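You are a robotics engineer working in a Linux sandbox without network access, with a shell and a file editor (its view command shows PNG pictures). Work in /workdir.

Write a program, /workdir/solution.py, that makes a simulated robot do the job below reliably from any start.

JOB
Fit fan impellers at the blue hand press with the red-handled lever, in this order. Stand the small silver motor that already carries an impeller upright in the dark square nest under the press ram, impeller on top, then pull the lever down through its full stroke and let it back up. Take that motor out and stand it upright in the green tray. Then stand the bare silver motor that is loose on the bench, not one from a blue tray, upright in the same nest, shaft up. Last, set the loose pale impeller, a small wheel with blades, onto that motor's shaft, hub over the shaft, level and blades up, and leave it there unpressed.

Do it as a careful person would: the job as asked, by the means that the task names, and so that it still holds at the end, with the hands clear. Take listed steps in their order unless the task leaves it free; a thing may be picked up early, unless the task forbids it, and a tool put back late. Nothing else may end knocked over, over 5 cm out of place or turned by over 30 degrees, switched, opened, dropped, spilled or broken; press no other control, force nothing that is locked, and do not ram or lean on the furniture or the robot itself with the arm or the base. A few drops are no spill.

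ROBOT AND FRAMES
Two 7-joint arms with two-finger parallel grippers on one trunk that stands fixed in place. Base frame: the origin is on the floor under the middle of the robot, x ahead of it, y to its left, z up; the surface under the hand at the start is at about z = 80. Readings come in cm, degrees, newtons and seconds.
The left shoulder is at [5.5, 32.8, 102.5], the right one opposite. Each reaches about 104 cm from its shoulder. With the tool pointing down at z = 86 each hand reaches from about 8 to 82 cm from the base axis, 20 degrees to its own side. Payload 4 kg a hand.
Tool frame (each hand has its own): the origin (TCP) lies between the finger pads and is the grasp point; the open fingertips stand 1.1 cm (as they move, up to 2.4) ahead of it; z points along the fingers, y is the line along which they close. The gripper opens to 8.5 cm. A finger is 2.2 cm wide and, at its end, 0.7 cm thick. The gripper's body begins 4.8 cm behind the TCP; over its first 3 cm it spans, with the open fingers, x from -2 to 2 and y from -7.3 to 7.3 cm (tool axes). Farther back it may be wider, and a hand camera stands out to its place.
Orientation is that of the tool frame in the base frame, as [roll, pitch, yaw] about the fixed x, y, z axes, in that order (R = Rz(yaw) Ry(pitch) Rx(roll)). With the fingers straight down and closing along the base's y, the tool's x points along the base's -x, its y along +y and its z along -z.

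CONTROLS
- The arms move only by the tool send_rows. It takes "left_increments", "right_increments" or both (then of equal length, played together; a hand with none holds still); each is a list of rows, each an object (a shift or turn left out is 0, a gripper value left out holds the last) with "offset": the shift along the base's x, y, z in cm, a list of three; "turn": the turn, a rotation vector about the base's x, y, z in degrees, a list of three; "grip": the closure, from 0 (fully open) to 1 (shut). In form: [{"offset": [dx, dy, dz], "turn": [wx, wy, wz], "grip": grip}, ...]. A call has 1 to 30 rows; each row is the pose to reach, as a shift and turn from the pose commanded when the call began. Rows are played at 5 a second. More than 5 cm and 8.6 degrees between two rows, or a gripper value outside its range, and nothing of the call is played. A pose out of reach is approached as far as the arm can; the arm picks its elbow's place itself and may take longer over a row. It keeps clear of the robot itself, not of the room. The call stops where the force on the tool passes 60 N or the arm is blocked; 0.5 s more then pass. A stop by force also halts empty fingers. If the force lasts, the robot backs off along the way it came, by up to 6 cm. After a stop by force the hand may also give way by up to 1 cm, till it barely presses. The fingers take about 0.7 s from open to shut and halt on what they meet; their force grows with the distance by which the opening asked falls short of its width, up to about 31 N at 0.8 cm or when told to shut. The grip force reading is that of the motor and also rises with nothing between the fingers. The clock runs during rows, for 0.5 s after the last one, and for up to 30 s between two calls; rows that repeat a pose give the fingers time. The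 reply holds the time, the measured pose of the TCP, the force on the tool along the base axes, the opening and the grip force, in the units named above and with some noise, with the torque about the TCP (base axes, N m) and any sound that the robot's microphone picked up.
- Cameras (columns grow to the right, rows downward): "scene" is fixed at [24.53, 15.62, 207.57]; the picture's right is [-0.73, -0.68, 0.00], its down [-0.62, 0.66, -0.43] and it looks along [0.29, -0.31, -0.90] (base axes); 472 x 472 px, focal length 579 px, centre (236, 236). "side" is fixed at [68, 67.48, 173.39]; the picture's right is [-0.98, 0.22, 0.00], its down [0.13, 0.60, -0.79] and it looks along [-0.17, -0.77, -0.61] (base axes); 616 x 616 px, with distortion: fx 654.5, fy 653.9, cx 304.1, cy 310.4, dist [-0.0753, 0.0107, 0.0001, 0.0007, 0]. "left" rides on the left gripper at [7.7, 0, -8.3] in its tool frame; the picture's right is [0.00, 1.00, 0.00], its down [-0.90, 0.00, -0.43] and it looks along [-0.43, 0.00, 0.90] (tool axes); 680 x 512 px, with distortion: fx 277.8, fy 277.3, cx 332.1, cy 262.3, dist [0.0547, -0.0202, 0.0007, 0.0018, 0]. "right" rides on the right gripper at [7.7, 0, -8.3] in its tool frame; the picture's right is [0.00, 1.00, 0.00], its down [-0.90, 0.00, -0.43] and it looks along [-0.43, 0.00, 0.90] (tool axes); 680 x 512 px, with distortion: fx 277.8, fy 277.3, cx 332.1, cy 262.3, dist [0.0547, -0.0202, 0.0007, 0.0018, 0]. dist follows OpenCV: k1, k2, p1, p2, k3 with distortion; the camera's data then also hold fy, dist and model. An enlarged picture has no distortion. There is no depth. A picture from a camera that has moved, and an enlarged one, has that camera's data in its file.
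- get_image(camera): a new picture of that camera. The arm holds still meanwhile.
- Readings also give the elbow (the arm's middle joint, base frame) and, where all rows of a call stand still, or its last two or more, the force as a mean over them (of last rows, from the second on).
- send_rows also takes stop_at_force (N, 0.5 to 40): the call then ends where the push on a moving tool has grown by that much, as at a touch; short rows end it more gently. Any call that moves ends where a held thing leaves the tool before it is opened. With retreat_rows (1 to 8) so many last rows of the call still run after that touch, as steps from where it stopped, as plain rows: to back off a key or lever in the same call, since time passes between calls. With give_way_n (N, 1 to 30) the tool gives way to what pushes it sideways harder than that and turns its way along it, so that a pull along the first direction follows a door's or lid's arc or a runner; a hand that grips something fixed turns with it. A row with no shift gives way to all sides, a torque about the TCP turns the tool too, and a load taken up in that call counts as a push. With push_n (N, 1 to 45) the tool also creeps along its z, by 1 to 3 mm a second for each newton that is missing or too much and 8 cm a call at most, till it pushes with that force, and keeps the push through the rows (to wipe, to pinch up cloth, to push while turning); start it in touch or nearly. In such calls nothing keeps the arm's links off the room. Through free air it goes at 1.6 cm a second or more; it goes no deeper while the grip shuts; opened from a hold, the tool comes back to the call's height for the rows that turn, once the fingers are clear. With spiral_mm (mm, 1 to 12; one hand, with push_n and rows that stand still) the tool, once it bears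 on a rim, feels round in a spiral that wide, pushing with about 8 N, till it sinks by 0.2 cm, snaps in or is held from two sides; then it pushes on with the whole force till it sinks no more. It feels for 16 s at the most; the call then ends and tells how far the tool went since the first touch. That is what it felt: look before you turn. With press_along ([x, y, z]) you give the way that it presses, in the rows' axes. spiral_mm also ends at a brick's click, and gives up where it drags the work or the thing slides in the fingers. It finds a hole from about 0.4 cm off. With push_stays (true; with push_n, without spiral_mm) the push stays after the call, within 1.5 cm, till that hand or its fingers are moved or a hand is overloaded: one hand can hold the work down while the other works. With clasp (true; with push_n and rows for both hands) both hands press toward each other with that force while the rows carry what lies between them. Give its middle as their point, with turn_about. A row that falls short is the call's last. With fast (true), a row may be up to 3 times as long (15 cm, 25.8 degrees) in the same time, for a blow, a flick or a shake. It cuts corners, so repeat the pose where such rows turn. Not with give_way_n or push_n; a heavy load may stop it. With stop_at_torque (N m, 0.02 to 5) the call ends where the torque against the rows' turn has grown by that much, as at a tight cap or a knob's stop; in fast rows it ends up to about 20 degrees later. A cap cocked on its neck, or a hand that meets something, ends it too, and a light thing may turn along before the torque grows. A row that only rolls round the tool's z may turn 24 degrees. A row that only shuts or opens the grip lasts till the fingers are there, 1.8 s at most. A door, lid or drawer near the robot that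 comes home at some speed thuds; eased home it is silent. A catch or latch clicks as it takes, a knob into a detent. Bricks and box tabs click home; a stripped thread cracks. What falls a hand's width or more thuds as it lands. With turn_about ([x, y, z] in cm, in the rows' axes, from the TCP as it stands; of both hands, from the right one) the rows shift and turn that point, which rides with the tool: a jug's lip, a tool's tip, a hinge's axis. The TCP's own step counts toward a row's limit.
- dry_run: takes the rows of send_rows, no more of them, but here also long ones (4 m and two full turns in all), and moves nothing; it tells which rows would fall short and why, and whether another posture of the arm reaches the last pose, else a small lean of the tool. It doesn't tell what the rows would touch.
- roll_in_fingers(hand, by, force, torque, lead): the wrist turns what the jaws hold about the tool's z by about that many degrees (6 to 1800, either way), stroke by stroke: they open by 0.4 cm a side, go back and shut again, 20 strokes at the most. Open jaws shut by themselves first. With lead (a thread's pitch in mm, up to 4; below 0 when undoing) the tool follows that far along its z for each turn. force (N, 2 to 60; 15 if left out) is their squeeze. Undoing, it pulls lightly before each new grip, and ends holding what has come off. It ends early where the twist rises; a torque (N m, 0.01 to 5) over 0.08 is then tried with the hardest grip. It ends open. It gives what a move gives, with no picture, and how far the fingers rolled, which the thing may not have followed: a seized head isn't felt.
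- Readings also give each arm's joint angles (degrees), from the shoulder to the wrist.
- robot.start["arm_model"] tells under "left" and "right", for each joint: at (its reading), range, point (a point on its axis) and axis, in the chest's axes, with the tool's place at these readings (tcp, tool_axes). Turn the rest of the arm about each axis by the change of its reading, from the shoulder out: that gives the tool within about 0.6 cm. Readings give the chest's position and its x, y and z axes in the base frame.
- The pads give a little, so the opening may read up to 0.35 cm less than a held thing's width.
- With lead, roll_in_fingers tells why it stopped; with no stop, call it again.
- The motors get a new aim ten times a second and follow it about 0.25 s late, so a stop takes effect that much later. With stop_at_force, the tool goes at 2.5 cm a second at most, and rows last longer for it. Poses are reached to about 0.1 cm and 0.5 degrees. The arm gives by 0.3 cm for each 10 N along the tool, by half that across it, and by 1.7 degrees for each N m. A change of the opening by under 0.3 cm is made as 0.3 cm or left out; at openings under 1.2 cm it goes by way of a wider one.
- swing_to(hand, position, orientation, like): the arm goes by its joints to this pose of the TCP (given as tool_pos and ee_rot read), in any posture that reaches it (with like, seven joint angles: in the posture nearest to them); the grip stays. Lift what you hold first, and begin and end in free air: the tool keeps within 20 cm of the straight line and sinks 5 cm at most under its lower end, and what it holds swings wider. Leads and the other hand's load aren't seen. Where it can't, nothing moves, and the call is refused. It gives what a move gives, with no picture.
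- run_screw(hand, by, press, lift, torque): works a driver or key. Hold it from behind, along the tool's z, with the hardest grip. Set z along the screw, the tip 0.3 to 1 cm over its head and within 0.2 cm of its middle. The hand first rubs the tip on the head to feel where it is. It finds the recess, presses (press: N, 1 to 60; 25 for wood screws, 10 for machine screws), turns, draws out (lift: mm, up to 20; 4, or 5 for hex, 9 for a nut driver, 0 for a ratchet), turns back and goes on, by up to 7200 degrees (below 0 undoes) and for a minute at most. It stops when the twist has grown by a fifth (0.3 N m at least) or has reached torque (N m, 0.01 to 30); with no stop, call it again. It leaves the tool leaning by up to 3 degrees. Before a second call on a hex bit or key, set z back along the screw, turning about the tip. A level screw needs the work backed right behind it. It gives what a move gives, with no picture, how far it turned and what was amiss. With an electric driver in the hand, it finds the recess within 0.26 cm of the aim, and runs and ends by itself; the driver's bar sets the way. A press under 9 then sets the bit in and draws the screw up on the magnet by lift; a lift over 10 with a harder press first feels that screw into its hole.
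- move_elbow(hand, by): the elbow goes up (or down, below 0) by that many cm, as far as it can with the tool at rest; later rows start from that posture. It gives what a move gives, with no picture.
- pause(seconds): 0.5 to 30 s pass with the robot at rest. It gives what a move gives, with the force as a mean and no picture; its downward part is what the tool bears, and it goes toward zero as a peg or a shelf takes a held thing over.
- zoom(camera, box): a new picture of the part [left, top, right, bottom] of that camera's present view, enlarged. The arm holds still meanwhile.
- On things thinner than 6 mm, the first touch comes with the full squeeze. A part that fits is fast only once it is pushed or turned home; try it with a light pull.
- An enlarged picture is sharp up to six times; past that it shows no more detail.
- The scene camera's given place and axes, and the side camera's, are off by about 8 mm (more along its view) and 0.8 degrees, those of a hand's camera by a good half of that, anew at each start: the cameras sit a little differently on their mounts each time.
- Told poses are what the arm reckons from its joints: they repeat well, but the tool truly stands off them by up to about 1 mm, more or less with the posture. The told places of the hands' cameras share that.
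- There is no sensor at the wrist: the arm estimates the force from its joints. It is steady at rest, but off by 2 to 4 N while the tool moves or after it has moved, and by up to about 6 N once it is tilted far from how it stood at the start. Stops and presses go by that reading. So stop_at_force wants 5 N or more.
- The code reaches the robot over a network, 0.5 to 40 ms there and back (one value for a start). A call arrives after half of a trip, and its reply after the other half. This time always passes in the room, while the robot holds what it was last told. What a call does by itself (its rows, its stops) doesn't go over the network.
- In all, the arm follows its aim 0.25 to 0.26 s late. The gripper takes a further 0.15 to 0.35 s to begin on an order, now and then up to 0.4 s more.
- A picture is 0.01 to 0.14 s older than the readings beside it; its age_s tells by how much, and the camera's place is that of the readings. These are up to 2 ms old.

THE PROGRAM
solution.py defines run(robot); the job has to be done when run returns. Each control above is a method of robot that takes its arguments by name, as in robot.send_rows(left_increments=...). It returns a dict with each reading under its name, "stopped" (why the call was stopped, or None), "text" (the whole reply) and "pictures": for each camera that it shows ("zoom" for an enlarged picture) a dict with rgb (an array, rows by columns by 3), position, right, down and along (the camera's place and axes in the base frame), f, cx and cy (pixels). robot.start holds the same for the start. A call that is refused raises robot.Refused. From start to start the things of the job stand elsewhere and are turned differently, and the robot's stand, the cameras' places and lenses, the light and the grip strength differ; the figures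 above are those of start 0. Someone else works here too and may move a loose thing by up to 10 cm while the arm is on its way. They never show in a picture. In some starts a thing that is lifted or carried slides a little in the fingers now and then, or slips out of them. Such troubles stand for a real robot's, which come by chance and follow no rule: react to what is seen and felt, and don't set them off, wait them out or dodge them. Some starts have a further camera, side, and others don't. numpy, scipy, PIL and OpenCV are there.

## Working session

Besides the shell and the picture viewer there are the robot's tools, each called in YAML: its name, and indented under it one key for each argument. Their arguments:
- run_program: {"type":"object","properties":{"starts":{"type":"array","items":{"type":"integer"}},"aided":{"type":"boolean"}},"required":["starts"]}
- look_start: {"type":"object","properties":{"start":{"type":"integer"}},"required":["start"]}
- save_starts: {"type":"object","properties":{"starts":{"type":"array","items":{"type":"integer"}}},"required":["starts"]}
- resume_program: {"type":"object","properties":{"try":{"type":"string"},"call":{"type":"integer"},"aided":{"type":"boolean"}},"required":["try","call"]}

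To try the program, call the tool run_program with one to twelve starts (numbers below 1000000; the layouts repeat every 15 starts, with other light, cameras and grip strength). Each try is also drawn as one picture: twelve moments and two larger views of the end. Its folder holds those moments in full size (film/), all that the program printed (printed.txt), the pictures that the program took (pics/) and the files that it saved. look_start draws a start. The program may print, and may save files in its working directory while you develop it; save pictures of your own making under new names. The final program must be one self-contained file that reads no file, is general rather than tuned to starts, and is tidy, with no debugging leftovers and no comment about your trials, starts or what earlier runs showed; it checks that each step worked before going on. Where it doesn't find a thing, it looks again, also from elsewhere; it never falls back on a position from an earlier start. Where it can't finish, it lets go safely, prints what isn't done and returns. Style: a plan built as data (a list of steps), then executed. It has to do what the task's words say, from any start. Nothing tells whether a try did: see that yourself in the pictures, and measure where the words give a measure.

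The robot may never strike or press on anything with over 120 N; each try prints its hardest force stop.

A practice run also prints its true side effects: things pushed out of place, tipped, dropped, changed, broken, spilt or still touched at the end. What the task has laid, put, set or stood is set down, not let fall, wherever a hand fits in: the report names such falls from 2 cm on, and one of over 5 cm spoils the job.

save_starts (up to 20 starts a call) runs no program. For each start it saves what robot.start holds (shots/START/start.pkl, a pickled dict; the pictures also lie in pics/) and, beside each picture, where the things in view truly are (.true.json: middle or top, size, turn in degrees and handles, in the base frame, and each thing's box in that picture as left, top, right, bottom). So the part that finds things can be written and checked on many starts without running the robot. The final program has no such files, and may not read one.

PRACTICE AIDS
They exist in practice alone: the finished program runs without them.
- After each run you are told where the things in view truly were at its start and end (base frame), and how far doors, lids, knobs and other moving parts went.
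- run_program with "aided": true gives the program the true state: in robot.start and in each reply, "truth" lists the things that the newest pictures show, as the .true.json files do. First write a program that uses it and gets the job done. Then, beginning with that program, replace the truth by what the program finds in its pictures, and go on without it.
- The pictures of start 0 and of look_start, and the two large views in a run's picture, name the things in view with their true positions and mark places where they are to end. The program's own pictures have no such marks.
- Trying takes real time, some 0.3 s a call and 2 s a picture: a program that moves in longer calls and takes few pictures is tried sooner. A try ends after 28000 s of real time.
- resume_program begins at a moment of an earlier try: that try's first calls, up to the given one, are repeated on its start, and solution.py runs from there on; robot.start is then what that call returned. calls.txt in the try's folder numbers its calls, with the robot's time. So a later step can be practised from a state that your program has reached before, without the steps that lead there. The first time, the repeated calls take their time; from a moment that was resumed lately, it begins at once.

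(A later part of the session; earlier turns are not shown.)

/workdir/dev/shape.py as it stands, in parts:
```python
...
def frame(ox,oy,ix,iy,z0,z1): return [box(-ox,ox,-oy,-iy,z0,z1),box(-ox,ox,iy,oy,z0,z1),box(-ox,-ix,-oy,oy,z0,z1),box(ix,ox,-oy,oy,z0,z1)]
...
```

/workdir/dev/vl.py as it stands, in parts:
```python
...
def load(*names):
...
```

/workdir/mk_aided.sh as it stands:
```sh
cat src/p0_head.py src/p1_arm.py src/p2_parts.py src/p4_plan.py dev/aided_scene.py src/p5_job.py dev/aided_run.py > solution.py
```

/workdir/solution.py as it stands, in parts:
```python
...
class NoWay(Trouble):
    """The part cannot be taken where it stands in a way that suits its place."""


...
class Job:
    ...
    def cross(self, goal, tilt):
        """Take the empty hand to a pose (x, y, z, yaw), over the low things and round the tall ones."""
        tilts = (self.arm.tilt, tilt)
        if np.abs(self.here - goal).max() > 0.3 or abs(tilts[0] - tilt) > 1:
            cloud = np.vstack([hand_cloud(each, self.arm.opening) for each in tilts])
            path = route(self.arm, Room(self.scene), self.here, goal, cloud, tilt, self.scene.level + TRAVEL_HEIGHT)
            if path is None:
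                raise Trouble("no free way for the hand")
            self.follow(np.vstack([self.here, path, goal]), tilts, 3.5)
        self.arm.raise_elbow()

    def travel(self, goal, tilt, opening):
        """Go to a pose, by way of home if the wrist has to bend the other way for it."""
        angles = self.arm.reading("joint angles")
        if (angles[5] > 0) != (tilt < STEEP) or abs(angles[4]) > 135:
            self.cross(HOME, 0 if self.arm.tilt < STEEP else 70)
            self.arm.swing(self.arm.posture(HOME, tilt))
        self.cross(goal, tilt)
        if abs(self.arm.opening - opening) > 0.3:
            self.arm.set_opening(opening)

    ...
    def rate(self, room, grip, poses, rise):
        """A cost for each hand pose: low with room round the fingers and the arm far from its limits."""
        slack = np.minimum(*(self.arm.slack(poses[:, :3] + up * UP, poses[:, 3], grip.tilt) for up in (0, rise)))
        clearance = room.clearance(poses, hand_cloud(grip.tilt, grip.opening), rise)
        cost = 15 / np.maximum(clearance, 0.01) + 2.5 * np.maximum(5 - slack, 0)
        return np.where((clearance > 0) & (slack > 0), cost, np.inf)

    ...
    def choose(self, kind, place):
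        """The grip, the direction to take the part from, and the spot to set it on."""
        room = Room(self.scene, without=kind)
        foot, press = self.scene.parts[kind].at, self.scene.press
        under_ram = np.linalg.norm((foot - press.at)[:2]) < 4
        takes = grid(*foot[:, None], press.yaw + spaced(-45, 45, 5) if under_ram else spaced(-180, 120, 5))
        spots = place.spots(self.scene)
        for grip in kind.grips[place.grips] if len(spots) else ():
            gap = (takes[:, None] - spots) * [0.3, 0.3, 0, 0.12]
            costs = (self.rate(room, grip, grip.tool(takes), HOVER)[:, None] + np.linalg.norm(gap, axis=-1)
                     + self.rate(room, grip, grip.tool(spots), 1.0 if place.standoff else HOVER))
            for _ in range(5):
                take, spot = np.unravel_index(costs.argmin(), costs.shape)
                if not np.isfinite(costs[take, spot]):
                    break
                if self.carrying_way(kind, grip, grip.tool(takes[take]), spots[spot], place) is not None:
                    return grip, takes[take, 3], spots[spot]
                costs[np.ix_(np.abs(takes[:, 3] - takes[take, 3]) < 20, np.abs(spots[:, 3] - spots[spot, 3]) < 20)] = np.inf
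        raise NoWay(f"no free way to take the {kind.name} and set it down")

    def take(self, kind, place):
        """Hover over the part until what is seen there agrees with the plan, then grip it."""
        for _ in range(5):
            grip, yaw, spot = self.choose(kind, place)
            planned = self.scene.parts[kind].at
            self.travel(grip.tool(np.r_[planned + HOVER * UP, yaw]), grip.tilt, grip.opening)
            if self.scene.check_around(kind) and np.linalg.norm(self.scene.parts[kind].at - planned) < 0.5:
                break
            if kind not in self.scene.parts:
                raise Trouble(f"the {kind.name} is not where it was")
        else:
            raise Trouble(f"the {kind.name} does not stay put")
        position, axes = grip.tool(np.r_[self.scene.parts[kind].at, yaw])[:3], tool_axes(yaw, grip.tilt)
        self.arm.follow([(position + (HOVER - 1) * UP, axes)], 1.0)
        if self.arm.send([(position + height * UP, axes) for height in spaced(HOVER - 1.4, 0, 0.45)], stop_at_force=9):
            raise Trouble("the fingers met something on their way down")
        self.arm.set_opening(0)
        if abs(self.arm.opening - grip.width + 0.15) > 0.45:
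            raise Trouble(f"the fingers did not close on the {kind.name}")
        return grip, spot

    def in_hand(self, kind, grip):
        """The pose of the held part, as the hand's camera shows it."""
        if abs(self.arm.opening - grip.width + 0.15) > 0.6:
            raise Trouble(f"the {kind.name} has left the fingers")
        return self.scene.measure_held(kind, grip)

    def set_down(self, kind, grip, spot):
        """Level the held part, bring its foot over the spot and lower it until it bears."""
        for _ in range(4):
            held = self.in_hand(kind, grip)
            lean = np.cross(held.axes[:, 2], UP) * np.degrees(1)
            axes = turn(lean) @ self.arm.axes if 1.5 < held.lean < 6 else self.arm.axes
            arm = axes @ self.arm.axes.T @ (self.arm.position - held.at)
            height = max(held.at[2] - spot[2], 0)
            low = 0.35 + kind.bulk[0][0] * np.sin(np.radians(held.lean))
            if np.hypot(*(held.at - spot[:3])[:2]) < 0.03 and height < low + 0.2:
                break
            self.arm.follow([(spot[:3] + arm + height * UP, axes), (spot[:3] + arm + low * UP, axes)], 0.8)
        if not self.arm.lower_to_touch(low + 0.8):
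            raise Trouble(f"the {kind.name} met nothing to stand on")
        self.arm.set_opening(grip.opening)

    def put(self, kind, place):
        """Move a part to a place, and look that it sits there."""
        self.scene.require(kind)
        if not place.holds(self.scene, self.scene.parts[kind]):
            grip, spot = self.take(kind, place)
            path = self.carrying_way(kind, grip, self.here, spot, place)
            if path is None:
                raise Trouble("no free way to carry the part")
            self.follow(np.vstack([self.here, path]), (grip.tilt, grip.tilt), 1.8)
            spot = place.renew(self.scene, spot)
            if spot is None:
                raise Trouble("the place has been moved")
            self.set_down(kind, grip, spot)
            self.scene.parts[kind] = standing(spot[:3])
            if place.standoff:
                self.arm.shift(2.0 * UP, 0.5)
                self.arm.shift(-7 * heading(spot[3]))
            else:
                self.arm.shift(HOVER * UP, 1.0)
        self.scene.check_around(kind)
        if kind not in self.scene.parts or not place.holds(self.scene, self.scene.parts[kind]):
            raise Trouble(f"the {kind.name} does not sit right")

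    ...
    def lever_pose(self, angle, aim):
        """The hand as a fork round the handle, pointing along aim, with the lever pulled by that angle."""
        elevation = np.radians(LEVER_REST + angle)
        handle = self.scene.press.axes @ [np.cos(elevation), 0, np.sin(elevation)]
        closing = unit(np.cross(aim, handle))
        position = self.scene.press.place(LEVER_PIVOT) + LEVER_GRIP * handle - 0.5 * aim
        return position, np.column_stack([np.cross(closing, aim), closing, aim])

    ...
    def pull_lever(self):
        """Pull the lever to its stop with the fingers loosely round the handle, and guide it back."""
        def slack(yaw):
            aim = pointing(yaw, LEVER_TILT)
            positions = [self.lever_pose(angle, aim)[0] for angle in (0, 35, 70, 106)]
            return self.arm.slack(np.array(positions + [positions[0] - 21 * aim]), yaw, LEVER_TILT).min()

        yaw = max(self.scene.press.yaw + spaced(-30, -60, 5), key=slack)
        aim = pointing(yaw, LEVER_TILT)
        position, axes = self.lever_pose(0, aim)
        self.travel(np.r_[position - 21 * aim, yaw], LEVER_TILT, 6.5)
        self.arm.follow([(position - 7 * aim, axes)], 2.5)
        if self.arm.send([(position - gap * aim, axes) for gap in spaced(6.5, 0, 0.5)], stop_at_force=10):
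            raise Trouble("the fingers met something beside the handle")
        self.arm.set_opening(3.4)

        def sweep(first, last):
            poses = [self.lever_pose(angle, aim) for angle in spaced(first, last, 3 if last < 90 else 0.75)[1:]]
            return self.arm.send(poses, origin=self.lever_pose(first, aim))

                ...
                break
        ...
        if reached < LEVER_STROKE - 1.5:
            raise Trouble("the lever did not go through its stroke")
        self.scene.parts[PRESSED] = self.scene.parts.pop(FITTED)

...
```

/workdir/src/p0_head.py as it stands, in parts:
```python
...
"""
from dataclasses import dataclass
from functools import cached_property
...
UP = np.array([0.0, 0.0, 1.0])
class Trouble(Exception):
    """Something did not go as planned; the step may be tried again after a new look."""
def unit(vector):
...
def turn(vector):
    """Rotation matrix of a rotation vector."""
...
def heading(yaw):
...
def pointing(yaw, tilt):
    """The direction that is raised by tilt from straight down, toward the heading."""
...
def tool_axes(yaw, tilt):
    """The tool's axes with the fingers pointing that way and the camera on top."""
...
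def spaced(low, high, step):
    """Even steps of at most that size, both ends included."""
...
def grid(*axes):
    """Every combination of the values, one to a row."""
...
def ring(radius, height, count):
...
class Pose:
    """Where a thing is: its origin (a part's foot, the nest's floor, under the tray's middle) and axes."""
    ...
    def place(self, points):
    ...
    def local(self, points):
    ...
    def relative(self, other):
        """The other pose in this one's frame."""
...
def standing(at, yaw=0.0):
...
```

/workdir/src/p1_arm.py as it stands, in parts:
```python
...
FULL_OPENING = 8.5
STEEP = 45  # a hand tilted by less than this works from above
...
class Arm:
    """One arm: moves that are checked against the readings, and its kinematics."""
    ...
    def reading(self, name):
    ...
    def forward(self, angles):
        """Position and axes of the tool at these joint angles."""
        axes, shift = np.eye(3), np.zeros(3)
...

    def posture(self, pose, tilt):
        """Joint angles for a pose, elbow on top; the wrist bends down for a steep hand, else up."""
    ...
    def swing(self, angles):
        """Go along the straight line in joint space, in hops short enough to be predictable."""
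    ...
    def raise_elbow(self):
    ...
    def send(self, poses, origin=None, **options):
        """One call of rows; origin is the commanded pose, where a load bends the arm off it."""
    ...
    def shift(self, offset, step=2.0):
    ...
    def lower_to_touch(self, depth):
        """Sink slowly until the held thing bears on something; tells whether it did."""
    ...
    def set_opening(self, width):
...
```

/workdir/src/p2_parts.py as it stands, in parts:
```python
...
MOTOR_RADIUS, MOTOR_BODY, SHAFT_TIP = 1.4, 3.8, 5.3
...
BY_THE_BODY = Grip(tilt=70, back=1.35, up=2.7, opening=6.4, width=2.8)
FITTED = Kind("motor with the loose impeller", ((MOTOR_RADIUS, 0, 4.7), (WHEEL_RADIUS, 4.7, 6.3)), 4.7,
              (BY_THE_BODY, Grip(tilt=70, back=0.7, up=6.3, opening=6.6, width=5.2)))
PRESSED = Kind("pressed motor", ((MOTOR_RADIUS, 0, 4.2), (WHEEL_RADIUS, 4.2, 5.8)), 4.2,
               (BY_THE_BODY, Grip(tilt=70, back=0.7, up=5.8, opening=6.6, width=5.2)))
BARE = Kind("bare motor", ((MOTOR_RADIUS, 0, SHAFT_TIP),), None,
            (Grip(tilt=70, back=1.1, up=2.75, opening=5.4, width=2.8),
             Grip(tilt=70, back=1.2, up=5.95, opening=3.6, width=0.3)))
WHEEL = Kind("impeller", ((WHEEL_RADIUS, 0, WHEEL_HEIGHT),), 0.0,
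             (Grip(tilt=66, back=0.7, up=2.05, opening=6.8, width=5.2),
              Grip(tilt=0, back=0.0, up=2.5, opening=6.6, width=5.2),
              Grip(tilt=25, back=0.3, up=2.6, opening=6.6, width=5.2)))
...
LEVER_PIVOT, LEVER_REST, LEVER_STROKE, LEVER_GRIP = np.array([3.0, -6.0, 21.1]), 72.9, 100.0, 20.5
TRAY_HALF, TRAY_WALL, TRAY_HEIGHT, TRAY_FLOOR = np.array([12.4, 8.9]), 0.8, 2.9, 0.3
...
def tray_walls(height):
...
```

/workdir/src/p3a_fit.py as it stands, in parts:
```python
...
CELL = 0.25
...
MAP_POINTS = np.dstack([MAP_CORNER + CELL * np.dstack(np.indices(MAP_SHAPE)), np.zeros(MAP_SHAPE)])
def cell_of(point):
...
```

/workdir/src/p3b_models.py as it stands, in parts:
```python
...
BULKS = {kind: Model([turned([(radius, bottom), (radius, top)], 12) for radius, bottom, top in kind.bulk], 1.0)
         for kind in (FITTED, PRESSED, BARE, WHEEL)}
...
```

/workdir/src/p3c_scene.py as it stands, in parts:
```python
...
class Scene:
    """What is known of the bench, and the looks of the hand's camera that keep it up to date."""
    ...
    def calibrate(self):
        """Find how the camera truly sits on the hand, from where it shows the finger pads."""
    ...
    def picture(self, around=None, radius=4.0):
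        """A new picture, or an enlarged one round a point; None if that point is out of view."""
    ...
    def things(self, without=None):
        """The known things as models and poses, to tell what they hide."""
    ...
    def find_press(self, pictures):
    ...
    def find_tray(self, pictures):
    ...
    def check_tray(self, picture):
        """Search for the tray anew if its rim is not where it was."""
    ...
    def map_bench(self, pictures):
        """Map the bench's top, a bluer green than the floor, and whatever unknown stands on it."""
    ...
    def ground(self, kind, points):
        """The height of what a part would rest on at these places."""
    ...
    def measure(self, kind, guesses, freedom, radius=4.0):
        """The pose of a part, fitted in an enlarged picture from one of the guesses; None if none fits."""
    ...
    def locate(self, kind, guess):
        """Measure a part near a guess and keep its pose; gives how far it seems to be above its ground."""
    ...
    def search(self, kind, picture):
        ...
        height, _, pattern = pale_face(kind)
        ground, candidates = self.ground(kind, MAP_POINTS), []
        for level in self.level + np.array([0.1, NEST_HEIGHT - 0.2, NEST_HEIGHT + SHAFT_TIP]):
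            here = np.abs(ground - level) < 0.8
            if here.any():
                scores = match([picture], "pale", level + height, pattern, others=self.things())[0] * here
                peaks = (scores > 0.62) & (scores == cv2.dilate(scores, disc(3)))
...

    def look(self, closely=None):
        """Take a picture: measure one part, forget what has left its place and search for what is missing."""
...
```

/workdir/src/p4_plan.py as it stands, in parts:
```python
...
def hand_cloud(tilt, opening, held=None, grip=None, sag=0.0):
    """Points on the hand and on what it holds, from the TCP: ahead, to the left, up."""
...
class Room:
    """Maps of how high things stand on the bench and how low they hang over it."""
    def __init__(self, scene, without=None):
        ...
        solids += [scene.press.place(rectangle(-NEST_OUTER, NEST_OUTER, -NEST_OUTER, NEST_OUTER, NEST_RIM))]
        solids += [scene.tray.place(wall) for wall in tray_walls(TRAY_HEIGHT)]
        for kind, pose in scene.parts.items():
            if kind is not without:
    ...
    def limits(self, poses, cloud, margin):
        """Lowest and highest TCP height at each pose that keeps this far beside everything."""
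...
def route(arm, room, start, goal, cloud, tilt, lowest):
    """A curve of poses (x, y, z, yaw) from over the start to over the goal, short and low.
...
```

```bash
cd /workdir && python - <<'E'
s=open('src/p3c_scene.py').read()
s=s.replace('''        ground, candidates = self.ground(kind, MAP_POINTS), []
''','''        ground, candidates = self.ground(kind, MAP_POINTS), []
        wheels = [(BULKS[each], pose) for each, pose in self.parts.items() if each is not BARE]
''').replace("others=self.things())[0] * here","others=wheels)[0] * here")
open('src/p3c_scene.py','w').write(s)
s=open('src/p4_plan.py').read()
s=s.replace('''        solids += [scene.tray.place(wall) for wall in tray_walls(TRAY_HEIGHT)]
''','''        if scene.tray is not None:
            solids += [scene.tray.place(wall) for wall in tray_walls(TRAY_HEIGHT)]
''')
open('src/p4_plan.py','w').write(s)
E
cat > src/p5_job.py <<'E'
# ------------------------------------------------------------------------------------- the places

class Place:
    """Where a part is to stand: the spots (x, y, z, approach) on offer, and whether a part sits there."""
    standoff = 0.0  # how far before the spot the carrying ends
    grips = slice(None)  # which of a part's grips suit the place

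    def renew(self, scene, spot):
        """The spot after a last look from close by; None if another has to be chosen."""
        return spot


class Nest(Place):
    grips = slice(1)

    def spots(self, scene):
        return grid(*scene.press.at[:, None], scene.press.yaw + spaced(-35, 35, 5))

    def holds(self, scene, pose):
        offset = pose.at - scene.press.at
        return np.hypot(*offset[:2]) < 0.45 and abs(offset[2]) < 0.3 and pose.lean < 5


class Tray(Place):
    def spots(self, scene):
        reach = TRAY_HALF - TRAY_WALL - 3.2
        feet = scene.tray.place(grid(spaced(-reach[0], reach[0], 1.4), spaced(-reach[1], reach[1], 1.6), [TRAY_FLOOR]))
        return np.vstack([grid(*foot[:, None], spaced(-130, 40, 7.5)) for foot in feet])

    def holds(self, scene, pose):
        inside = scene.tray.local(pose.at)
        return np.all(np.abs(inside[:2]) < TRAY_HALF - TRAY_WALL - 1.2) and inside[2] < 1.0 and pose.lean < 6

    def renew(self, scene, spot):
        before = scene.tray
        scene.check_tray(scene.picture())
        if scene.tray is None:
            raise Trouble("the tray is not where it was")
        return spot if scene.tray is before else None


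class Shaft(Place):
    standoff, grips = 5.5, slice(1)

    def spots(self, scene):
        return grid(*scene.parts[BARE].place([0, 0, SHAFT_TIP])[:, None], scene.press.yaw + spaced(-8, 8, 4))

    def holds(self, scene, pose):
        offset = pose.at - scene.parts[BARE].place([0, 0, SHAFT_TIP])
        return np.hypot(*offset[:2]) < 0.3 and abs(offset[2]) < 0.4 and pose.lean < 6

    def renew(self, scene, spot):
        scene.locate(BARE, scene.parts[BARE])
        if BARE not in scene.parts:
            raise Trouble("the bare motor is not seen in the nest")
        return np.r_[self.spots(scene)[0, :3], spot[3]]


class OpenBench(Place):
    """Free bench near a point, from where a part can be taken with level fingers."""

    def __init__(self, near):
        self.near = near

    def roomy(self, scene, feet):
        around = np.vstack([ring(radius, 0, 24) for radius in (2, 4, 6)])
        return Room(scene).limits(np.column_stack([feet, np.zeros(len(feet))]), around, 1.0)[0] < scene.level

    def spots(self, scene):
        feet = grid(*(self.near[:2, None] + spaced(-21, 21, 3)), [scene.level])
        inland = ndimage.distance_transform_edt(scene.bench) * CELL
        feet = feet[[inland[cell_of(foot)] > 6 for foot in feet]]
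        feet = feet[self.roomy(scene, feet) & (scene.ground(BARE, feet) == scene.level)]
        return np.vstack([np.empty((0, 4))] + [grid(*foot[:, None], spaced(-180, 120, 20)) for foot in feet])

    def holds(self, scene, pose):
        return np.linalg.norm(pose.at - self.near) > 1 and pose.lean < 5


# ---------------------------------------------------------------------------------------- the job

HOVER, CARRY_GAP, TRAVEL_HEIGHT, LEVER_TILT, LOOKOUT_TILT = 6.8, 1.7, 10.0, 87, 36
HOME = np.array([47.0, -7.0, 102.0, -45.0])  # free air in front of the machines, where the wrist changes its bend
LOOKOUTS = np.array([[[42, 26, 108, -5], [42, 2, 108, 0], [42, -22, 108, -15]],
                     [[36, -30, 108, -35], [36, -10, 108, -10], [36, 14, 108, 0], [38, 36, 108, 0]][:3]], float)


class NoWay(Trouble):
    """The part cannot be taken where it stands in a way that suits its place."""


@dataclass
class Load:
    """The part in the hand, with its pose in the tool's frame."""
    kind: Kind
    grip: Grip
    pose: Pose


class Job:
    def __init__(self, robot):
        self.robot = robot
        self.arm = Arm(robot, "left")
        self.scene = Scene(robot, self.arm)
        self.load = None
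        self.unpressed = None  # how high the first motor seemed before the stroke

    # Moving about

    @property
    def here(self):
        return np.r_[self.arm.position, self.arm.yaw]

    def follow(self, path, tilts, step):
        """Go along planned poses at an even pace, with a short rest at either end."""
        lengths = np.linalg.norm(np.diff(path, axis=0) * [1, 1, 1, 0.45], axis=1)
        along = np.r_[0, np.cumsum(lengths)]
        table = np.column_stack([path, np.linspace(*tilts, len(path))])
        marks = np.r_[0, spaced(0, along[-1], step), along[-1]]
        rows = np.column_stack([np.interp(marks, along, column) for column in table.T])
        self.arm.follow([(row[:3], tool_axes(*row[3:])) for row in rows], 1.05 * step)

    def cross(self, goal, tilt):
        """Take the empty hand to a pose (x, y, z, yaw), over the low things and round the tall ones."""
        tilts = (self.arm.tilt, tilt)
        if np.abs(self.here - goal).max() > 0.3 or abs(tilts[0] - tilt) > 1:
            cloud = np.vstack([hand_cloud(each, self.arm.opening) for each in tilts])
            lowest = max(self.scene.level + TRAVEL_HEIGHT, min(self.here[2], goal[2]))
            path = route(self.arm, Room(self.scene), self.here, goal, cloud, tilt, lowest)
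            if path is None:
                raise Trouble("no free way for the hand")
            self.follow(np.vstack([self.here, path, goal]), tilts, 3.5)
        self.arm.raise_elbow()

    def travel(self, goal, tilt, opening):
        """Go to a pose, by way of home if the wrist has to bend the other way for it."""
        angles = self.arm.reading("joint angles")
        if (angles[5] > 0) != (tilt < STEEP) or abs(angles[4]) > 135:
            self.cross(HOME, 0 if self.arm.tilt < STEEP else 70)
            self.arm.swing(self.arm.posture(HOME, tilt))
        self.cross(goal, tilt)
        if abs(self.arm.opening - opening) > 0.3:
            self.arm.set_opening(opening)

    # Looking

    def get_ready(self):
        """Turn the right arm aside, bring the left one into its working posture and look over the bench."""
        other = Arm(self.robot, "right")
        angles = other.reading("joint angles")
        wanted = -70 * np.sign(other.model_axes[0, 2])
        first = np.clip(angles[0] + wanted, *(other.limits[0] + [6, -6])) - angles[0]
        angles[0] += first
        angles[2] += (wanted - first) * np.sign(other.model_axes[0, 2] * other.model_axes[2, 2])
        other.swing(angles)
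        self.arm.swing(self.arm.posture(LOOKOUTS[0, 0], LOOKOUT_TILT))
        self.survey()

    def survey(self):
        """Look over the bench from high up; from further places as long as something is missing."""
        scene, pictures = self.scene, []
        if scene.clutter is not None:
            self.travel(LOOKOUTS[0, 0], LOOKOUT_TILT, FULL_OPENING)
        for lookouts in LOOKOUTS:
            for lookout in lookouts:
                self.follow(np.array([self.here, lookout]), (LOOKOUT_TILT, LOOKOUT_TILT), 4.0)
                if scene.mounting is None:
                    scene.calibrate()
                if scene.mounting is not None:
                    pictures.append(scene.look())
            if scene.press is not None:
                scene.find_press(pictures)
                scene.find_tray(pictures)
                scene.map_bench(pictures)
                if scene.tray is not None and len(scene.parts) == len(scene.loose):
                    return
        if scene.press is None:
            raise Trouble("the press is not to be seen")

    def find(self, kind, place):
        """Make sure that the part and its place are known."""
        def known():
            return kind in self.scene.parts and (self.scene.tray is not None or not isinstance(place, Tray))

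        if not known():
            self.survey()
        if not known():
            raise Trouble(f"the {kind.name if kind not in self.scene.parts else 'green tray'} is not to be seen")

    # Taking and setting down

    def rate(self, room, grip, poses, rise):
        """A cost for each hand pose: low with room round the fingers and the arm far from its limits."""
        slack = np.minimum(*(self.arm.slack(poses[:, :3] + up * UP, poses[:, 3], grip.tilt) for up in (0, rise)))
        clearance = room.clearance(poses, hand_cloud(grip.tilt, grip.opening), rise)
        cost = 15 / np.maximum(clearance, 0.01) + 2.5 * np.maximum(5 - slack, 0)
        return np.where((clearance > 0) & (slack > 0), cost, np.inf)

    def carrying_way(self, room, kind, grip, start, spot, place):
        goal = grip.tool(spot) - place.standoff * np.r_[heading(spot[3]), 0] + [0, 0, 0.8, 0]
        cloud = hand_cloud(grip.tilt, grip.width, kind, grip, sag=CARRY_GAP - 1)
        path = route(self.arm, room, start, goal, cloud, grip.tilt, self.scene.level + grip.up + CARRY_GAP)
        if path is not None and path[-1, 2] < goal[2]:
            path[:, 2] = np.maximum(path[:, 2], goal[2] - np.linalg.norm(path[:, :2] - goal[:2], axis=1))
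        return path

    def pair(self, kind, grip, starts, costs, place):
        """Of the hand poses to start from and the place's spots, the best two that have a way between them."""
        room, spots = Room(self.scene, without=kind), place.spots(self.scene)
        costs = (costs[:, None] + np.linalg.norm((starts[:, None] - spots) * [0.3, 0.3, 0, 0.12], axis=-1)
                 + self.rate(room, grip, grip.tool(spots), 1.0 if place.standoff else HOVER))
        for _ in range(5):
            if not np.isfinite(costs).any():
                break
            start, spot = np.unravel_index(costs.argmin(), costs.shape)
            if self.carrying_way(room, kind, grip, starts[start], spots[spot], place) is not None:
                return starts[start], spots[spot]
            costs[np.ix_(np.abs(starts[:, 3] - starts[start, 3]) < 20, np.abs(spots[:, 3] - spots[spot, 3]) < 20)] = np.inf
        return None

    def choose(self, kind, place):
        """The grip, the direction to take the part from, and the spot to set it on."""
        room, foot, press = Room(self.scene, without=kind), self.scene.parts[kind].at, self.scene.press
        under_ram = np.linalg.norm((foot - press.at)[:2]) < 4
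        takes = grid(*foot[:, None], press.yaw + spaced(-45, 45, 5) if under_ram else spaced(-180, 120, 5))
        for grip in kind.grips[place.grips]:
            found = self.pair(kind, grip, grip.tool(takes), self.rate(room, grip, grip.tool(takes), HOVER), place)
            if found:
                return grip, found[0][3], found[1]
        raise NoWay(f"no free way to take the {kind.name} and set it down")

    def approach(self, kind, place):
        """Hover over the part until what is seen there agrees with the plan; None if it needs no moving."""
        for _ in range(6):
            self.find(kind, place)
            if place.holds(self.scene, self.scene.parts[kind]):
                return None
            grip, yaw, spot = self.choose(kind, place)
            parts, tray = dict(self.scene.parts), self.scene.tray
            self.travel(grip.tool(np.r_[parts[kind].at + HOVER * UP, yaw]), grip.tilt, grip.opening)
            self.scene.look(closely=kind)
            if len(self.scene.parts) < len(parts) or tray is not None and self.scene.tray is None:
                self.survey()
            elif self.scene.tray is tray and all(each in parts and np.linalg.norm(pose.at - parts[each].at) < 0.6
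                                                 for each, pose in self.scene.parts.items()):
                return grip, yaw, spot
        raise Trouble(f"the {kind.name} does not stay put")

    def take(self, kind, grip, yaw):
        """From hovering, sink round the part and close the fingers on it."""
        part = self.scene.parts[kind]
        position, axes = grip.tool(np.r_[part.at, yaw])[:3], tool_axes(yaw, grip.tilt)
        self.arm.follow([(position + (HOVER - 1) * UP, axes)], 1.0)
        if self.arm.send([(position + height * UP, axes) for height in spaced(HOVER - 1.4, 0, 0.45)], stop_at_force=9):
            raise Trouble("the fingers met something on their way down")
        self.arm.set_opening(0)
        self.load = Load(kind, grip, self.arm.pose.relative(part))
        self.scene.loose.remove(kind)
        del self.scene.parts[kind]
        if not self.holding():
            raise Trouble(f"the fingers did not close on the {kind.name}")

    def holding(self):
        return self.load is not None and abs(self.arm.opening - self.load.grip.width + 0.15) < 0.5

    def in_hand(self):
        """The pose of the held part, as the camera shows it; it may have slid down and tipped forward."""
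        kind, tool = self.load.kind, self.arm.pose
        if not self.holding():
            raise Trouble(f"the {kind.name} has left the fingers")
        last, side = tool.carry(self.load.pose), np.cross(UP, heading(self.arm.yaw))
        pivot = tool.at + self.load.grip.back * heading(self.arm.yaw)
        guesses = [Pose(pivot + turn(lean * side) @ (last.at - drop * UP - pivot), turn(lean * side) @ last.axes)
                   for lean in (0, 10, 20, 30, -10) for drop in (0, 0.5, 1.0, 1.5)]
        pose = self.scene.measure(kind, guesses, [0.5, 0.5, 0.5, 6, 6, 10], 4.5)
        if pose is None:
            raise Trouble(f"the {kind.name} is not seen in the fingers")
        self.load.pose = tool.relative(pose)
        return pose

    def carry(self, place, spot=None):
        """Bring the held part close to a spot of the place, choosing another if need be."""
        kind, grip = self.load.kind, self.load.grip
        for _ in range(3):
            if spot is None:
                spot = (self.pair(kind, grip, self.here[None], np.zeros(1), place) or (None, None))[1]
            path = None if spot is None else self.carrying_way(Room(self.scene), kind, grip, self.here, spot, place)
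            if path is not None:
                self.follow(np.vstack([self.here, path]), (grip.tilt, grip.tilt), 1.8)
                spot = place.renew(self.scene, spot)
                if spot is not None:
                    return spot
            spot = None
        raise Trouble(f"no free way to carry the {kind.name}")

    def set_down(self, spot):
        """Level the held part, bring its foot over the spot, lower it until it bears and let go."""
        kind = self.load.kind
        for _ in range(4):
            held = self.in_hand()
            lean = np.cross(held.axes[:, 2], UP) * np.degrees(1)
            axes = turn(lean) @ self.arm.axes if 1.5 < held.lean < 6 else self.arm.axes
            arm = axes @ self.arm.axes.T @ (self.arm.position - held.at)
            height = max(held.at[2] - spot[2], 0)
            low = 0.35 + kind.bulk[0][0] * np.sin(np.radians(held.lean))
            log("  off", held.at - spot[:3])
            if np.hypot(*(held.at - spot[:3])[:2]) < 0.03 and height < low + 0.2:
                break
            self.arm.follow([(spot[:3] + arm + height * UP, axes), (spot[:3] + arm + low * UP, axes)], 0.8)
        if not self.arm.lower_to_touch(low + 0.8):
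            raise Trouble(f"the {kind.name} met nothing to stand on")
        log("  touch", self.arm.pose.carry(self.load.pose).at - spot[:3])
        self.let_go()
        self.scene.parts[kind] = standing(spot[:3])

    def let_go(self):
        self.arm.set_opening(self.load.grip.opening)
        self.scene.loose.append(self.load.kind)
        self.load = None

    def put(self, kind, place):
        """Move a part to a place, and look that it sits there."""
        plan = self.approach(kind, place)
        if plan is not None:
            grip, yaw, spot = plan
            self.take(kind, grip, yaw)
            spot = self.carry(place, spot)
            self.set_down(spot)
            try:
                self.arm.shift((2.0 if place.standoff else grip.tool(spot)[2] + HOVER - self.here[2]) * UP, 0.6)
                if place.standoff:
                    self.arm.shift(-7 * heading(spot[3]))
            except Trouble:
                del self.scene.parts[kind]
                raise
            self.scene.look(closely=kind)
            if kind not in self.scene.parts or not place.holds(self.scene, self.scene.parts[kind]):
                raise Trouble(f"the {kind.name} does not sit right")

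    def move(self, kind, place):
        """Put a part in its place, by way of the open bench if it is hemmed in."""
        try:
            self.put(kind, place)
        except NoWay:
            self.put(kind, OpenBench(self.scene.parts[kind].at))
            self.put(kind, place)

    # The lever

    def lever_pose(self, angle, aim):
        """The hand as a fork round the handle, pointing along aim, with the lever pulled by that angle."""
        elevation = np.radians(LEVER_REST + angle)
        handle = self.scene.press.axes @ [np.cos(elevation), 0, np.sin(elevation)]
        closing = unit(np.cross(aim, handle))
        position = self.scene.press.place(LEVER_PIVOT) + LEVER_GRIP * handle - 0.5 * aim
        return position, np.column_stack([np.cross(closing, aim), closing, aim])

    def lever_angle(self, aim):
        x, _, z = self.scene.press.local(self.arm.position + 0.5 * aim) - LEVER_PIVOT
        return np.degrees(np.arctan2(z, x)) % 360 - LEVER_REST

    def pull_lever(self):
        """Pull the lever to its stop with the fingers loosely round the handle, and guide it back."""
        def slack(yaw):
            aim = pointing(yaw, LEVER_TILT)
            positions = [self.lever_pose(angle, aim)[0] for angle in (0, 35, 70, 106)]
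            return self.arm.slack(np.array(positions + [positions[0] - 21 * aim]), yaw, LEVER_TILT).min()

        yaw = max(self.scene.press.yaw + spaced(-30, -60, 5), key=slack)
        aim = pointing(yaw, LEVER_TILT)
        position, axes = self.lever_pose(0, aim)
        self.travel(np.r_[position - 21 * aim, yaw], LEVER_TILT, 6.5)
        self.arm.follow([(position - 7 * aim, axes)], 2.5)
        if self.arm.send([(position - gap * aim, axes) for gap in spaced(6.5, 0, 0.5)], stop_at_force=10):
            raise Trouble("the fingers met something beside the handle")
        self.arm.set_opening(3.4)

        def sweep(first, last):
            poses = [self.lever_pose(angle, aim) for angle in spaced(first, last, 3 if last < 90 else 0.75)[1:]]
            return self.arm.send(poses, origin=self.lever_pose(first, aim))

        angle, reached, at_stop = 0, 0, False
        for goal in [87, *range(99, 120, 3)]:
            if sweep(angle, goal):
                angle = self.lever_angle(aim)
                break
            gained, angle, reached = self.lever_angle(aim) - reached, goal, self.lever_angle(aim)
            force = np.linalg.norm(self.arm.reading("force"))
            log("lever", goal, reached, force)
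            at_stop = reached > LEVER_STROKE - 1.5 and gained < 1.2 or reached > LEVER_STROKE + 2.5
            if at_stop or force > 48:
                break
        sweep(angle, 80)
        sweep(80, 0)
        self.arm.set_opening(6.5)
        self.arm.follow([(position - 7 * aim, axes), (position - 21 * aim, tool_axes(yaw, LEVER_TILT))], 2.5)
        if reached < LEVER_STROKE - 1.5:
            raise Trouble("the lever did not go through its stroke")

    def wheel_in_nest(self):
        """How much higher than an unpressed one the impeller in the nest seems."""
        press, grip = self.scene.press, BY_THE_BODY
        self.travel(grip.tool(np.r_[press.at + HOVER * UP, press.yaw]), grip.tilt, grip.opening)
        above = self.scene.locate(FITTED, self.scene.parts[FITTED])
        if FITTED not in self.scene.parts:
            raise Trouble("the motor is not seen in the nest")
        log("wheel height", above)
        return above

    def press_impeller(self):
        """Work the lever, and look that the impeller went down the shaft."""
        if self.unpressed is None:
            self.unpressed = self.wheel_in_nest()
        self.pull_lever()
        if self.unpressed - self.wheel_in_nest() < (FITTED.wheel - PRESSED.wheel) / 2:
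            raise Trouble("the impeller was not pressed on")
        self.scene.parts[PRESSED] = self.scene.parts.pop(FITTED)
        self.scene.loose[self.scene.loose.index(FITTED)] = PRESSED

    # Getting clear

    def stand_clear(self):
        """Lift the empty hand over the low things and draw it back a little, as far as the arm allows."""
        goal = np.r_[self.here[:2], max(self.here[2], self.scene.level + TRAVEL_HEIGHT + 1), self.here[3]]
        goals = goal - np.outer([4, 2, 0], np.r_[heading(goal[3]), 0])
        slack = self.arm.slack(goals[:, :3], goal[3], self.arm.tilt)
        self.cross(goals[np.minimum(slack, 1).argmax()], self.arm.tilt)

    def recover(self):
        """After trouble: stand what is still held on the bench, get clear and look again."""
        if self.holding():
            try:
                self.set_down(self.carry(OpenBench(self.arm.position)))
            except Trouble:
                if self.holding():
                    self.arm.lower_to_touch(self.arm.position[2] - self.scene.level - 1.5)
        if self.load is not None:
            self.let_go()
        if self.scene.clutter is not None:
            self.stand_clear()
            self.scene.look()


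# --------------------------------------------------------------------------------------- the plan

@dataclass(frozen=True)
class Step:
    """One step of the job; one that rests on the last has that one checked again before a new attempt."""
    words: str
    action: Callable
    arguments: tuple = ()
    rests_on_last: bool = False


PLAN = [
    Step("look over the bench", Job.get_ready),
    Step("stand the motor that carries an impeller in the nest", Job.move, (FITTED, Nest())),
    Step("pull the lever through its stroke and let it back up", Job.press_impeller, rests_on_last=True),
    Step("stand that motor in the green tray", Job.move, (PRESSED, Tray())),
    Step("stand the bare motor in the nest", Job.move, (BARE, Nest())),
    Step("set the loose impeller on its shaft", Job.move, (WHEEL, Shaft()), rests_on_last=True),
    Step("take the hand away", Job.stand_clear),
]
ATTEMPTS = 5


def attempt(robot, job, steps):
    """Carry out the steps; after trouble, get into a safe state. Tells whether all went well."""
    try:
        for step in steps:
            step.action(job, *step.arguments)
        return True
    except (Trouble, robot.Refused) as trouble:
        print(f"Trouble while trying to {step.words}: {trouble}.")
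        log("at", job.here, job.arm.opening)
    try:
        job.recover()
    except (Trouble, robot.Refused) as trouble:
        print(f"Trouble while getting clear: {trouble}.")
    return False


def run(robot):
    job = Job(robot)
    LOG.job = job
    for number, step in enumerate(PLAN):
        again = PLAN[number - step.rests_on_last:number + 1]
        if not any(attempt(robot, job, again if count else [step]) for count in range(ATTEMPTS)):
            print("Not done: " + "; ".join(each.words for each in PLAN[number:]) + ".")
            return
        log("DONE", step.words)
    print("The job is done.")
E
sed -i 's/^from dataclasses import dataclass$/from collections.abc import Callable\nfrom dataclasses import dataclass/' src/p0_head.py
cat > dev/log.py <<'E'


class LOG:
    job = None


def log(*items):
    def show(x):
        if isinstance(x, np.ndarray):
            return "[" + " ".join(f"{v:.2f}" for v in x) + "]"
        return f"{x:.2f}" if isinstance(x, (float, np.floating)) else str(x)
    with open("log.txt", "a") as f:
        f.write(f"{LOG.job.arm.reply['time']:.0f} " + " ".join(map(show, items)) + "\n")
E
cat > mk.sh <<'E'
cat src/p0_head.py src/p1_arm.py src/p2_parts.py src/p3a_fit.py src/p3b_models.py src/p3c_scene.py src/p4_plan.py src/p5_job.py dev/log.py $1 > solution.py
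E
sh mk.sh; python -c "
import time;t=time.time()
import solution; print(time.time()-t)"
```

```text
0.9809081554412842
```

run_program:
  starts: [0]

```text
start 0: the program ran to its end; ended at 1264 s after 666 calls; force stops 0; side effects: none; picture: runs/021_start0/film.png
truly, at the start (base frame, cm): motor with loose impeller middle [56.9, 0.5, 82.6], turned 3.0 degrees; arbor press nest top [68.0, 3.0, 83.8], turned -90.0 degrees; arbor press lever middle [74.5, -3.0, 116.3], turned to -0.0 degrees (shut 0.0, open 100.0); passed tray top [49.2, -45.5, 80.4], turned -92.0 degrees; untested small motor middle [47.2, -18.0, 82.6], turned 145.0 degrees; unchecked impeller middle [40.6, -13.8, 80.8], turned 82.0 degrees; motor tester ram middle [70.0, -30.0, 103.9], slid to 0.0 (shut 0.0, open 8.5); passed tray middle [49.2, -45.5, 81.5], turned -92.0 degrees; motor tester power switch middle [67.5, -42.7, 84.8], turned to 0.0 degrees (shut 0.0, open 70.0); arbor press ram middle [68.0, 3.0, 106.5], slid to -0.0 (shut 0.0, open 6.0); motor tester start button middle [68.1, -48.0, 84.5], slid to -0.0 (shut 0.0, open 0.4)
truly, at the end (base frame, cm): motor with loose impeller middle [53.0, -49.1, 83.0], turned -79.0 degrees; arbor press nest top [68.0, 3.0, 83.8], turned -90.0 degrees; arbor press lever middle [74.5, -3.0, 116.3], turned to -0.0 degrees (shut 0.0, open 100.0); passed tray top [49.2, -45.5, 80.4], turned -92.0 degrees; untested small motor middle [68.0, 3.1, 86.4], turned -100.0 degrees; unchecked impeller middle [52.8, 4.0, 80.8], turned 165.0 degrees; motor tester ram middle [70.0, -30.0, 103.9], slid to 0.0 (shut 0.0, open 8.5); passed tray middle [49.2, -45.5, 81.5], turned -92.0 degrees; arbor press ram middle [68.0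, 3.0, 106.5], slid to 0.0 (shut 0.0, open 6.0); impeller middle [53.0, -49.1, 85.4], slid to 0.5 (shut 0.0, open 0.5); motor bench tools drawer middle [42.0, -23.0, 69.0], slid to 0.0 (shut 0.0, open 35.2); motor reject tray middle [40.0, -68.3, 82.5], turned 0.0 degrees; motor tester power switch middle [67.5, -42.7, 84.8], turned to 0.0 degrees (shut 0.0, open 70.0)
truly, parts that move: arbor press lever turns from 0 (shut) to 100 (open) degrees: -0 at the start, -0 to 100 on the way, -0 at the end; motor tester ram slides from 0 (shut) to 85 (open) mm: 0 at the start, 0 to 0 on the way, 0 at the end; motor tester power switch turns from 0 (shut) to 70 (open) degrees: 0 at the start, 0 to 0 on the way, 0 at the end; arbor press ram slides from 0 (shut) to 60 (open) mm: -0 at the start, -0 to 60 on the way, 0 at the end; motor tester start button slides from 0 (shut) to 4 (open) mm: -0 at the start, -0 to -0 on the way, -0 at the end; impeller balancer power switch turns from 0 (shut) to 70 (open) degrees: 0 at the start, 0 to 0 on the way, 0 at the end; impeller slides from 0 (shut) to 5 (open) mm: 0 at the start, 0 to 5 on the way, 5 at the end; motor bench tools drawer slides from 0 (shut) to 352 (open) mm: 0 at the start, 0 to 0 on the way, 0 at the end
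Trouble while trying to set the loose impeller on its shaft: the bare motor is not seen in the nest.
Trouble while trying to set the loose impeller on its shaft: the impeller does not stay put.
Trouble while trying to set the loose impeller on its shaft: the impeller does not stay put.
Trouble while trying to set the loose impeller on its shaft: the impeller does not stay put.
Trouble while trying to set the loose impeller on its shaft: the impeller does not stay put.
Not done: set the loose impeller on its shaft; take the hand away.
```

```bash
cd /workdir && head -110 runs/021_start0/log.txt
```

```text
15 press 0.84 0.41 [67.06 4.30 85.25] 0.29
15 candidate motor with the loose impeller 0.94 [56.00 2.00 81.55]
15 motor with the loose impeller 0.71 [56.79 0.61 80.04] 0.16
15 candidate impeller 0.94 [40.75 -12.00 81.55]
15 impeller 0.70 [40.53 -13.66 80.08] 0.14
21 candidate bare motor 0.93 [47.00 -17.00 81.55]
21 bare motor 0.63 [47.19 -18.22 79.75] 1.67
24 candidate bare motor 0.92 [47.00 -18.25 81.55]
24 bare motor 0.66 [47.14 -17.87 79.93] 0.40
24 press 0.83 0.52 [67.92 3.10 83.79] -0.01
24 tray score 0.85
24 tray 0.54 [49.16 -45.54 79.99] 88.25
28 candidate bare motor 0.78 [47.25 -18.00 80.09]
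28 bare motor 0.58 [47.28 -17.76 79.83] 1.72
34 press 0.84 0.51 [67.95 3.10 83.80] 0.04
34 tray score 0.85
34 tray 0.61 [49.17 -45.44 80.00] 88.30
34 DONE look over the bench
54 motor with the loose impeller 0.66 [56.82 0.52 80.09] 0.09
63 motor with the loose impeller 0.74 [67.93 3.13 86.14] 0.38
63   off [-0.02 0.02 2.33]
65 motor with the loose impeller 0.74 [67.87 3.11 84.07] 0.45
65   off [-0.08 0.00 0.26]
66 motor with the loose impeller 0.74 [67.99 3.04 84.18] 0.40
66   off [0.04 -0.07 0.38]
67 motor with the loose impeller 0.74 [67.90 3.12 84.20] 0.40
67   off [-0.05 0.01 0.39]
71   touch [0.07 0.09 0.05]
75 motor with the loose impeller 0.69 [68.00 3.20 83.87] 0.07
75 DONE stand the motor that carries an impeller in the nest
78 motor with the loose impeller 0.70 [68.02 3.17 83.88] 0.04
78 wheel height 0.07
97 lever 87 87.04 3.01
100 lever 99 97.98 7.79
102 lever 102 100.02 12.93
104 lever 105 100.72 23.43
122 motor with the loose impeller 0.70 [68.01 3.22 83.36] 0.05
122 wheel height -0.44
122 DONE pull the lever through its stroke and let it back up
125 pressed motor 0.69 [68.01 3.19 83.88] 0.10
140 pressed motor 0.74 [50.83 -48.81 81.73] 19.87
140   off [-0.31 0.88 1.43]
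142 pressed motor 0.73 [51.13 -49.78 81.13] 19.75
142   off [-0.01 -0.08 0.82]
143 pressed motor 0.73 [51.23 -49.67 81.12] 19.75
143   off [0.09 0.02 0.81]
144 pressed motor 0.73 [51.06 -49.70 81.20] 19.76
144   off [-0.08 -0.01 0.90]
148   touch [0.06 -0.01 0.58]
152 no fit pressed motor [51.15 -49.70 80.30]
152 candidate pressed motor 0.79 [52.75 -49.00 80.10]
152 pressed motor 0.68 [52.94 -49.01 80.50] 0.05
152 DONE stand that motor in the green tray
162 bare motor 0.66 [47.13 -17.96 79.99] 0.37
183 bare motor 0.57 [67.89 3.09 86.08] 0.64
183   off [-0.06 -0.02 2.27]
184 bare motor 0.59 [68.05 3.11 84.16] 0.16
184   off [0.10 0.01 0.35]
185 bare motor 0.59 [67.95 3.13 84.17] 0.08
185   off [0.00 0.02 0.36]
188   touch [0.04 0.02 -0.02]
192 bare motor 0.55 [68.00 3.19 83.70] 0.79
192 DONE stand the bare motor in the nest
197 impeller 0.67 [40.54 -13.74 80.10] 0.07
210 no fit bare motor [67.92 3.15 83.80]
210 at [61.79 4.04 92.89 -8.22] 5.12
213 impeller 0.69 [52.53 4.04 81.33] 1.07
213   off [-0.26 -0.00 1.32]
215 impeller 0.70 [52.77 4.01 80.39] 1.06
215   off [-0.02 -0.03 0.38]
216 impeller 0.71 [52.78 4.03 80.43] 1.06
216   off [-0.01 -0.01 0.43]
218   touch [-0.00 -0.04 0.14]
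237 candidate bare motor 0.85 [68.00 3.25 83.60]
237 bare motor 0.54 [67.97 3.21 83.63] 0.35
240 gone bare motor
243 candidate bare motor 0.91 [68.25 3.50 83.60]
243 bare motor 0.52 [68.01 3.27 83.78] 0.20
243 press 0.82 0.53 [67.95 3.10 83.79] 0.01
243 tray score 0.78
243 tray 0.53 [49.18 -45.57 79.99] 88.39
263 impeller 0.65 [52.74 4.03 80.12] 0.11
263 gone bare motor
279 candidate bare motor 0.93 [68.00 3.00 83.59]
279 bare motor 0.52 [67.99 3.15 83.59] 0.34
284 press 0.82 0.50 [67.93 3.08 83.83] -0.03
284 tray score 0.78
284 tray 0.55 [49.18 -45.55 80.03] 88.47
304 impeller 0.65 [52.74 3.99 80.08] 0.08
304 gone bare motor
320 candidate bare motor 0.90 [68.00 3.00 83.63]
320 bare motor 0.51 [67.98 3.12 83.64] 0.14
323 gone bare motor
326 candidate bare motor 0.90 [68.00 3.50 83.63]
326 bare motor 0.53 [68.03 3.27 83.76] 0.23
326 press 0.82 0.51 [67.93 3.06 83.85] 0.01
326 tray score 0.78
326 tray 0.54 [49.16 -45.53 80.05] 88.33
346 impeller 0.65 [52.75 4.01 80.09] 0.13
346 gone bare motor
362 candidate bare motor 0.86 [68.00 3.25 83.65]
362 bare motor 0.53 [68.01 3.18 83.64] 0.34
368 press 0.83 0.53 [67.97 3.10 83.84] 0.03
368 tray score 0.78
368 tray 0.55 [49.19 -45.51 80.04] 88.27
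390 impeller 0.66 [52.76 4.01 80.09] 0.08
390 gone bare motor
405 candidate bare motor 0.90 [68.00 3.00 83.64]
405 bare motor 0.52 [67.92 3.19 83.68] 0.34
408 gone bare motor
```

```bash
cd /workdir && awk '$2>190 && $2<245' runs/021_start0/calls.txt | head -5; head -5 runs/021_start0/calls.txt; grep -n "zoom\|get_image" runs/021_start0/calls.txt | sed -n 28,60p
```

```text
108 191.7 s send_rows
109 191.7 s get_image
110 191.8 s zoom
111 196.3 s send_rows
112 197.4 s send_rows
1 2.1 s swing_to
2 4.2 s swing_to
3 6.7 s swing_to
4 9.2 s swing_to
5 11.6 s swing_to
80:80 143.2 s zoom
82:82 144.3 s zoom
87:87 151.8 s get_image
88:88 151.8 s zoom
89:89 152.3 s zoom
93:93 162.3 s get_image
94:94 162.3 s zoom
101:101 182.8 s zoom
103:103 184.2 s zoom
105:105 185.3 s zoom
109:109 191.7 s get_image
110:110 191.8 s zoom
113:113 197.4 s get_image
114:114 197.5 s zoom
119:119 210.0 s zoom
121:121 213.4 s zoom
123:123 214.8 s zoom
125:125 216.1 s zoom
129:129 221.5 s get_image
136:136 236.9 s get_image
137:137 237.2 s zoom
139:139 239.8 s get_image
141:141 242.6 s get_image
142:142 242.9 s zoom
150:150 262.9 s get_image
151:151 263.0 s zoom
158:158 278.7 s get_image
159:159 278.9 s zoom
161:161 281.6 s get_image
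163:163 284.3 s get_image
171:171 304.4 s get_image
172:172 304.4 s zoom
179:179 320.2 s get_image
```

```bash
cd /workdir/runs/021_start0/pics && python ../../../tile.py ../../../v/t.png 3 420 082_zoom.png 087_left.png 105_zoom.png 110_zoom.png 119_zoom.png 151_zoom.png; cat 119_zoom.json; python -c "
import cv2
for f in ['082','105','119']: print(cv2.imread(f+'_zoom.png').shape)"
```

```text
[ WARN:0@0.007] global loadsave.cpp:275 findDecoder imread_('082_zoom.png'): can't open/read file: check file path/integrity
Traceback (most recent call last):
  File "/workdir/runs/021_start0/pics/../../../tile.py", line 5, in <module>
    im=cv2.imread(f); s=H/im.shape[0]
                          ^^^^^^^^
AttributeError: 'NoneType' object has no attribute 'shape'
cat: 119_zoom.json: No such file or directory
[ WARN:0@0.007] global loadsave.cpp:275 findDecoder imread_('082_zoom.png'): can't open/read file: check file path/integrity
Traceback (most recent call last):
  File "<string>", line 3, in <module>
    for f in ['082','105','119']: print(cv2.imread(f+'_zoom.png').shape)
                                        ^^^^^^^^^^^^^^^^^^^^^^^^^^^^^^^
AttributeError: 'NoneType' object has no attribute 'shape'
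```

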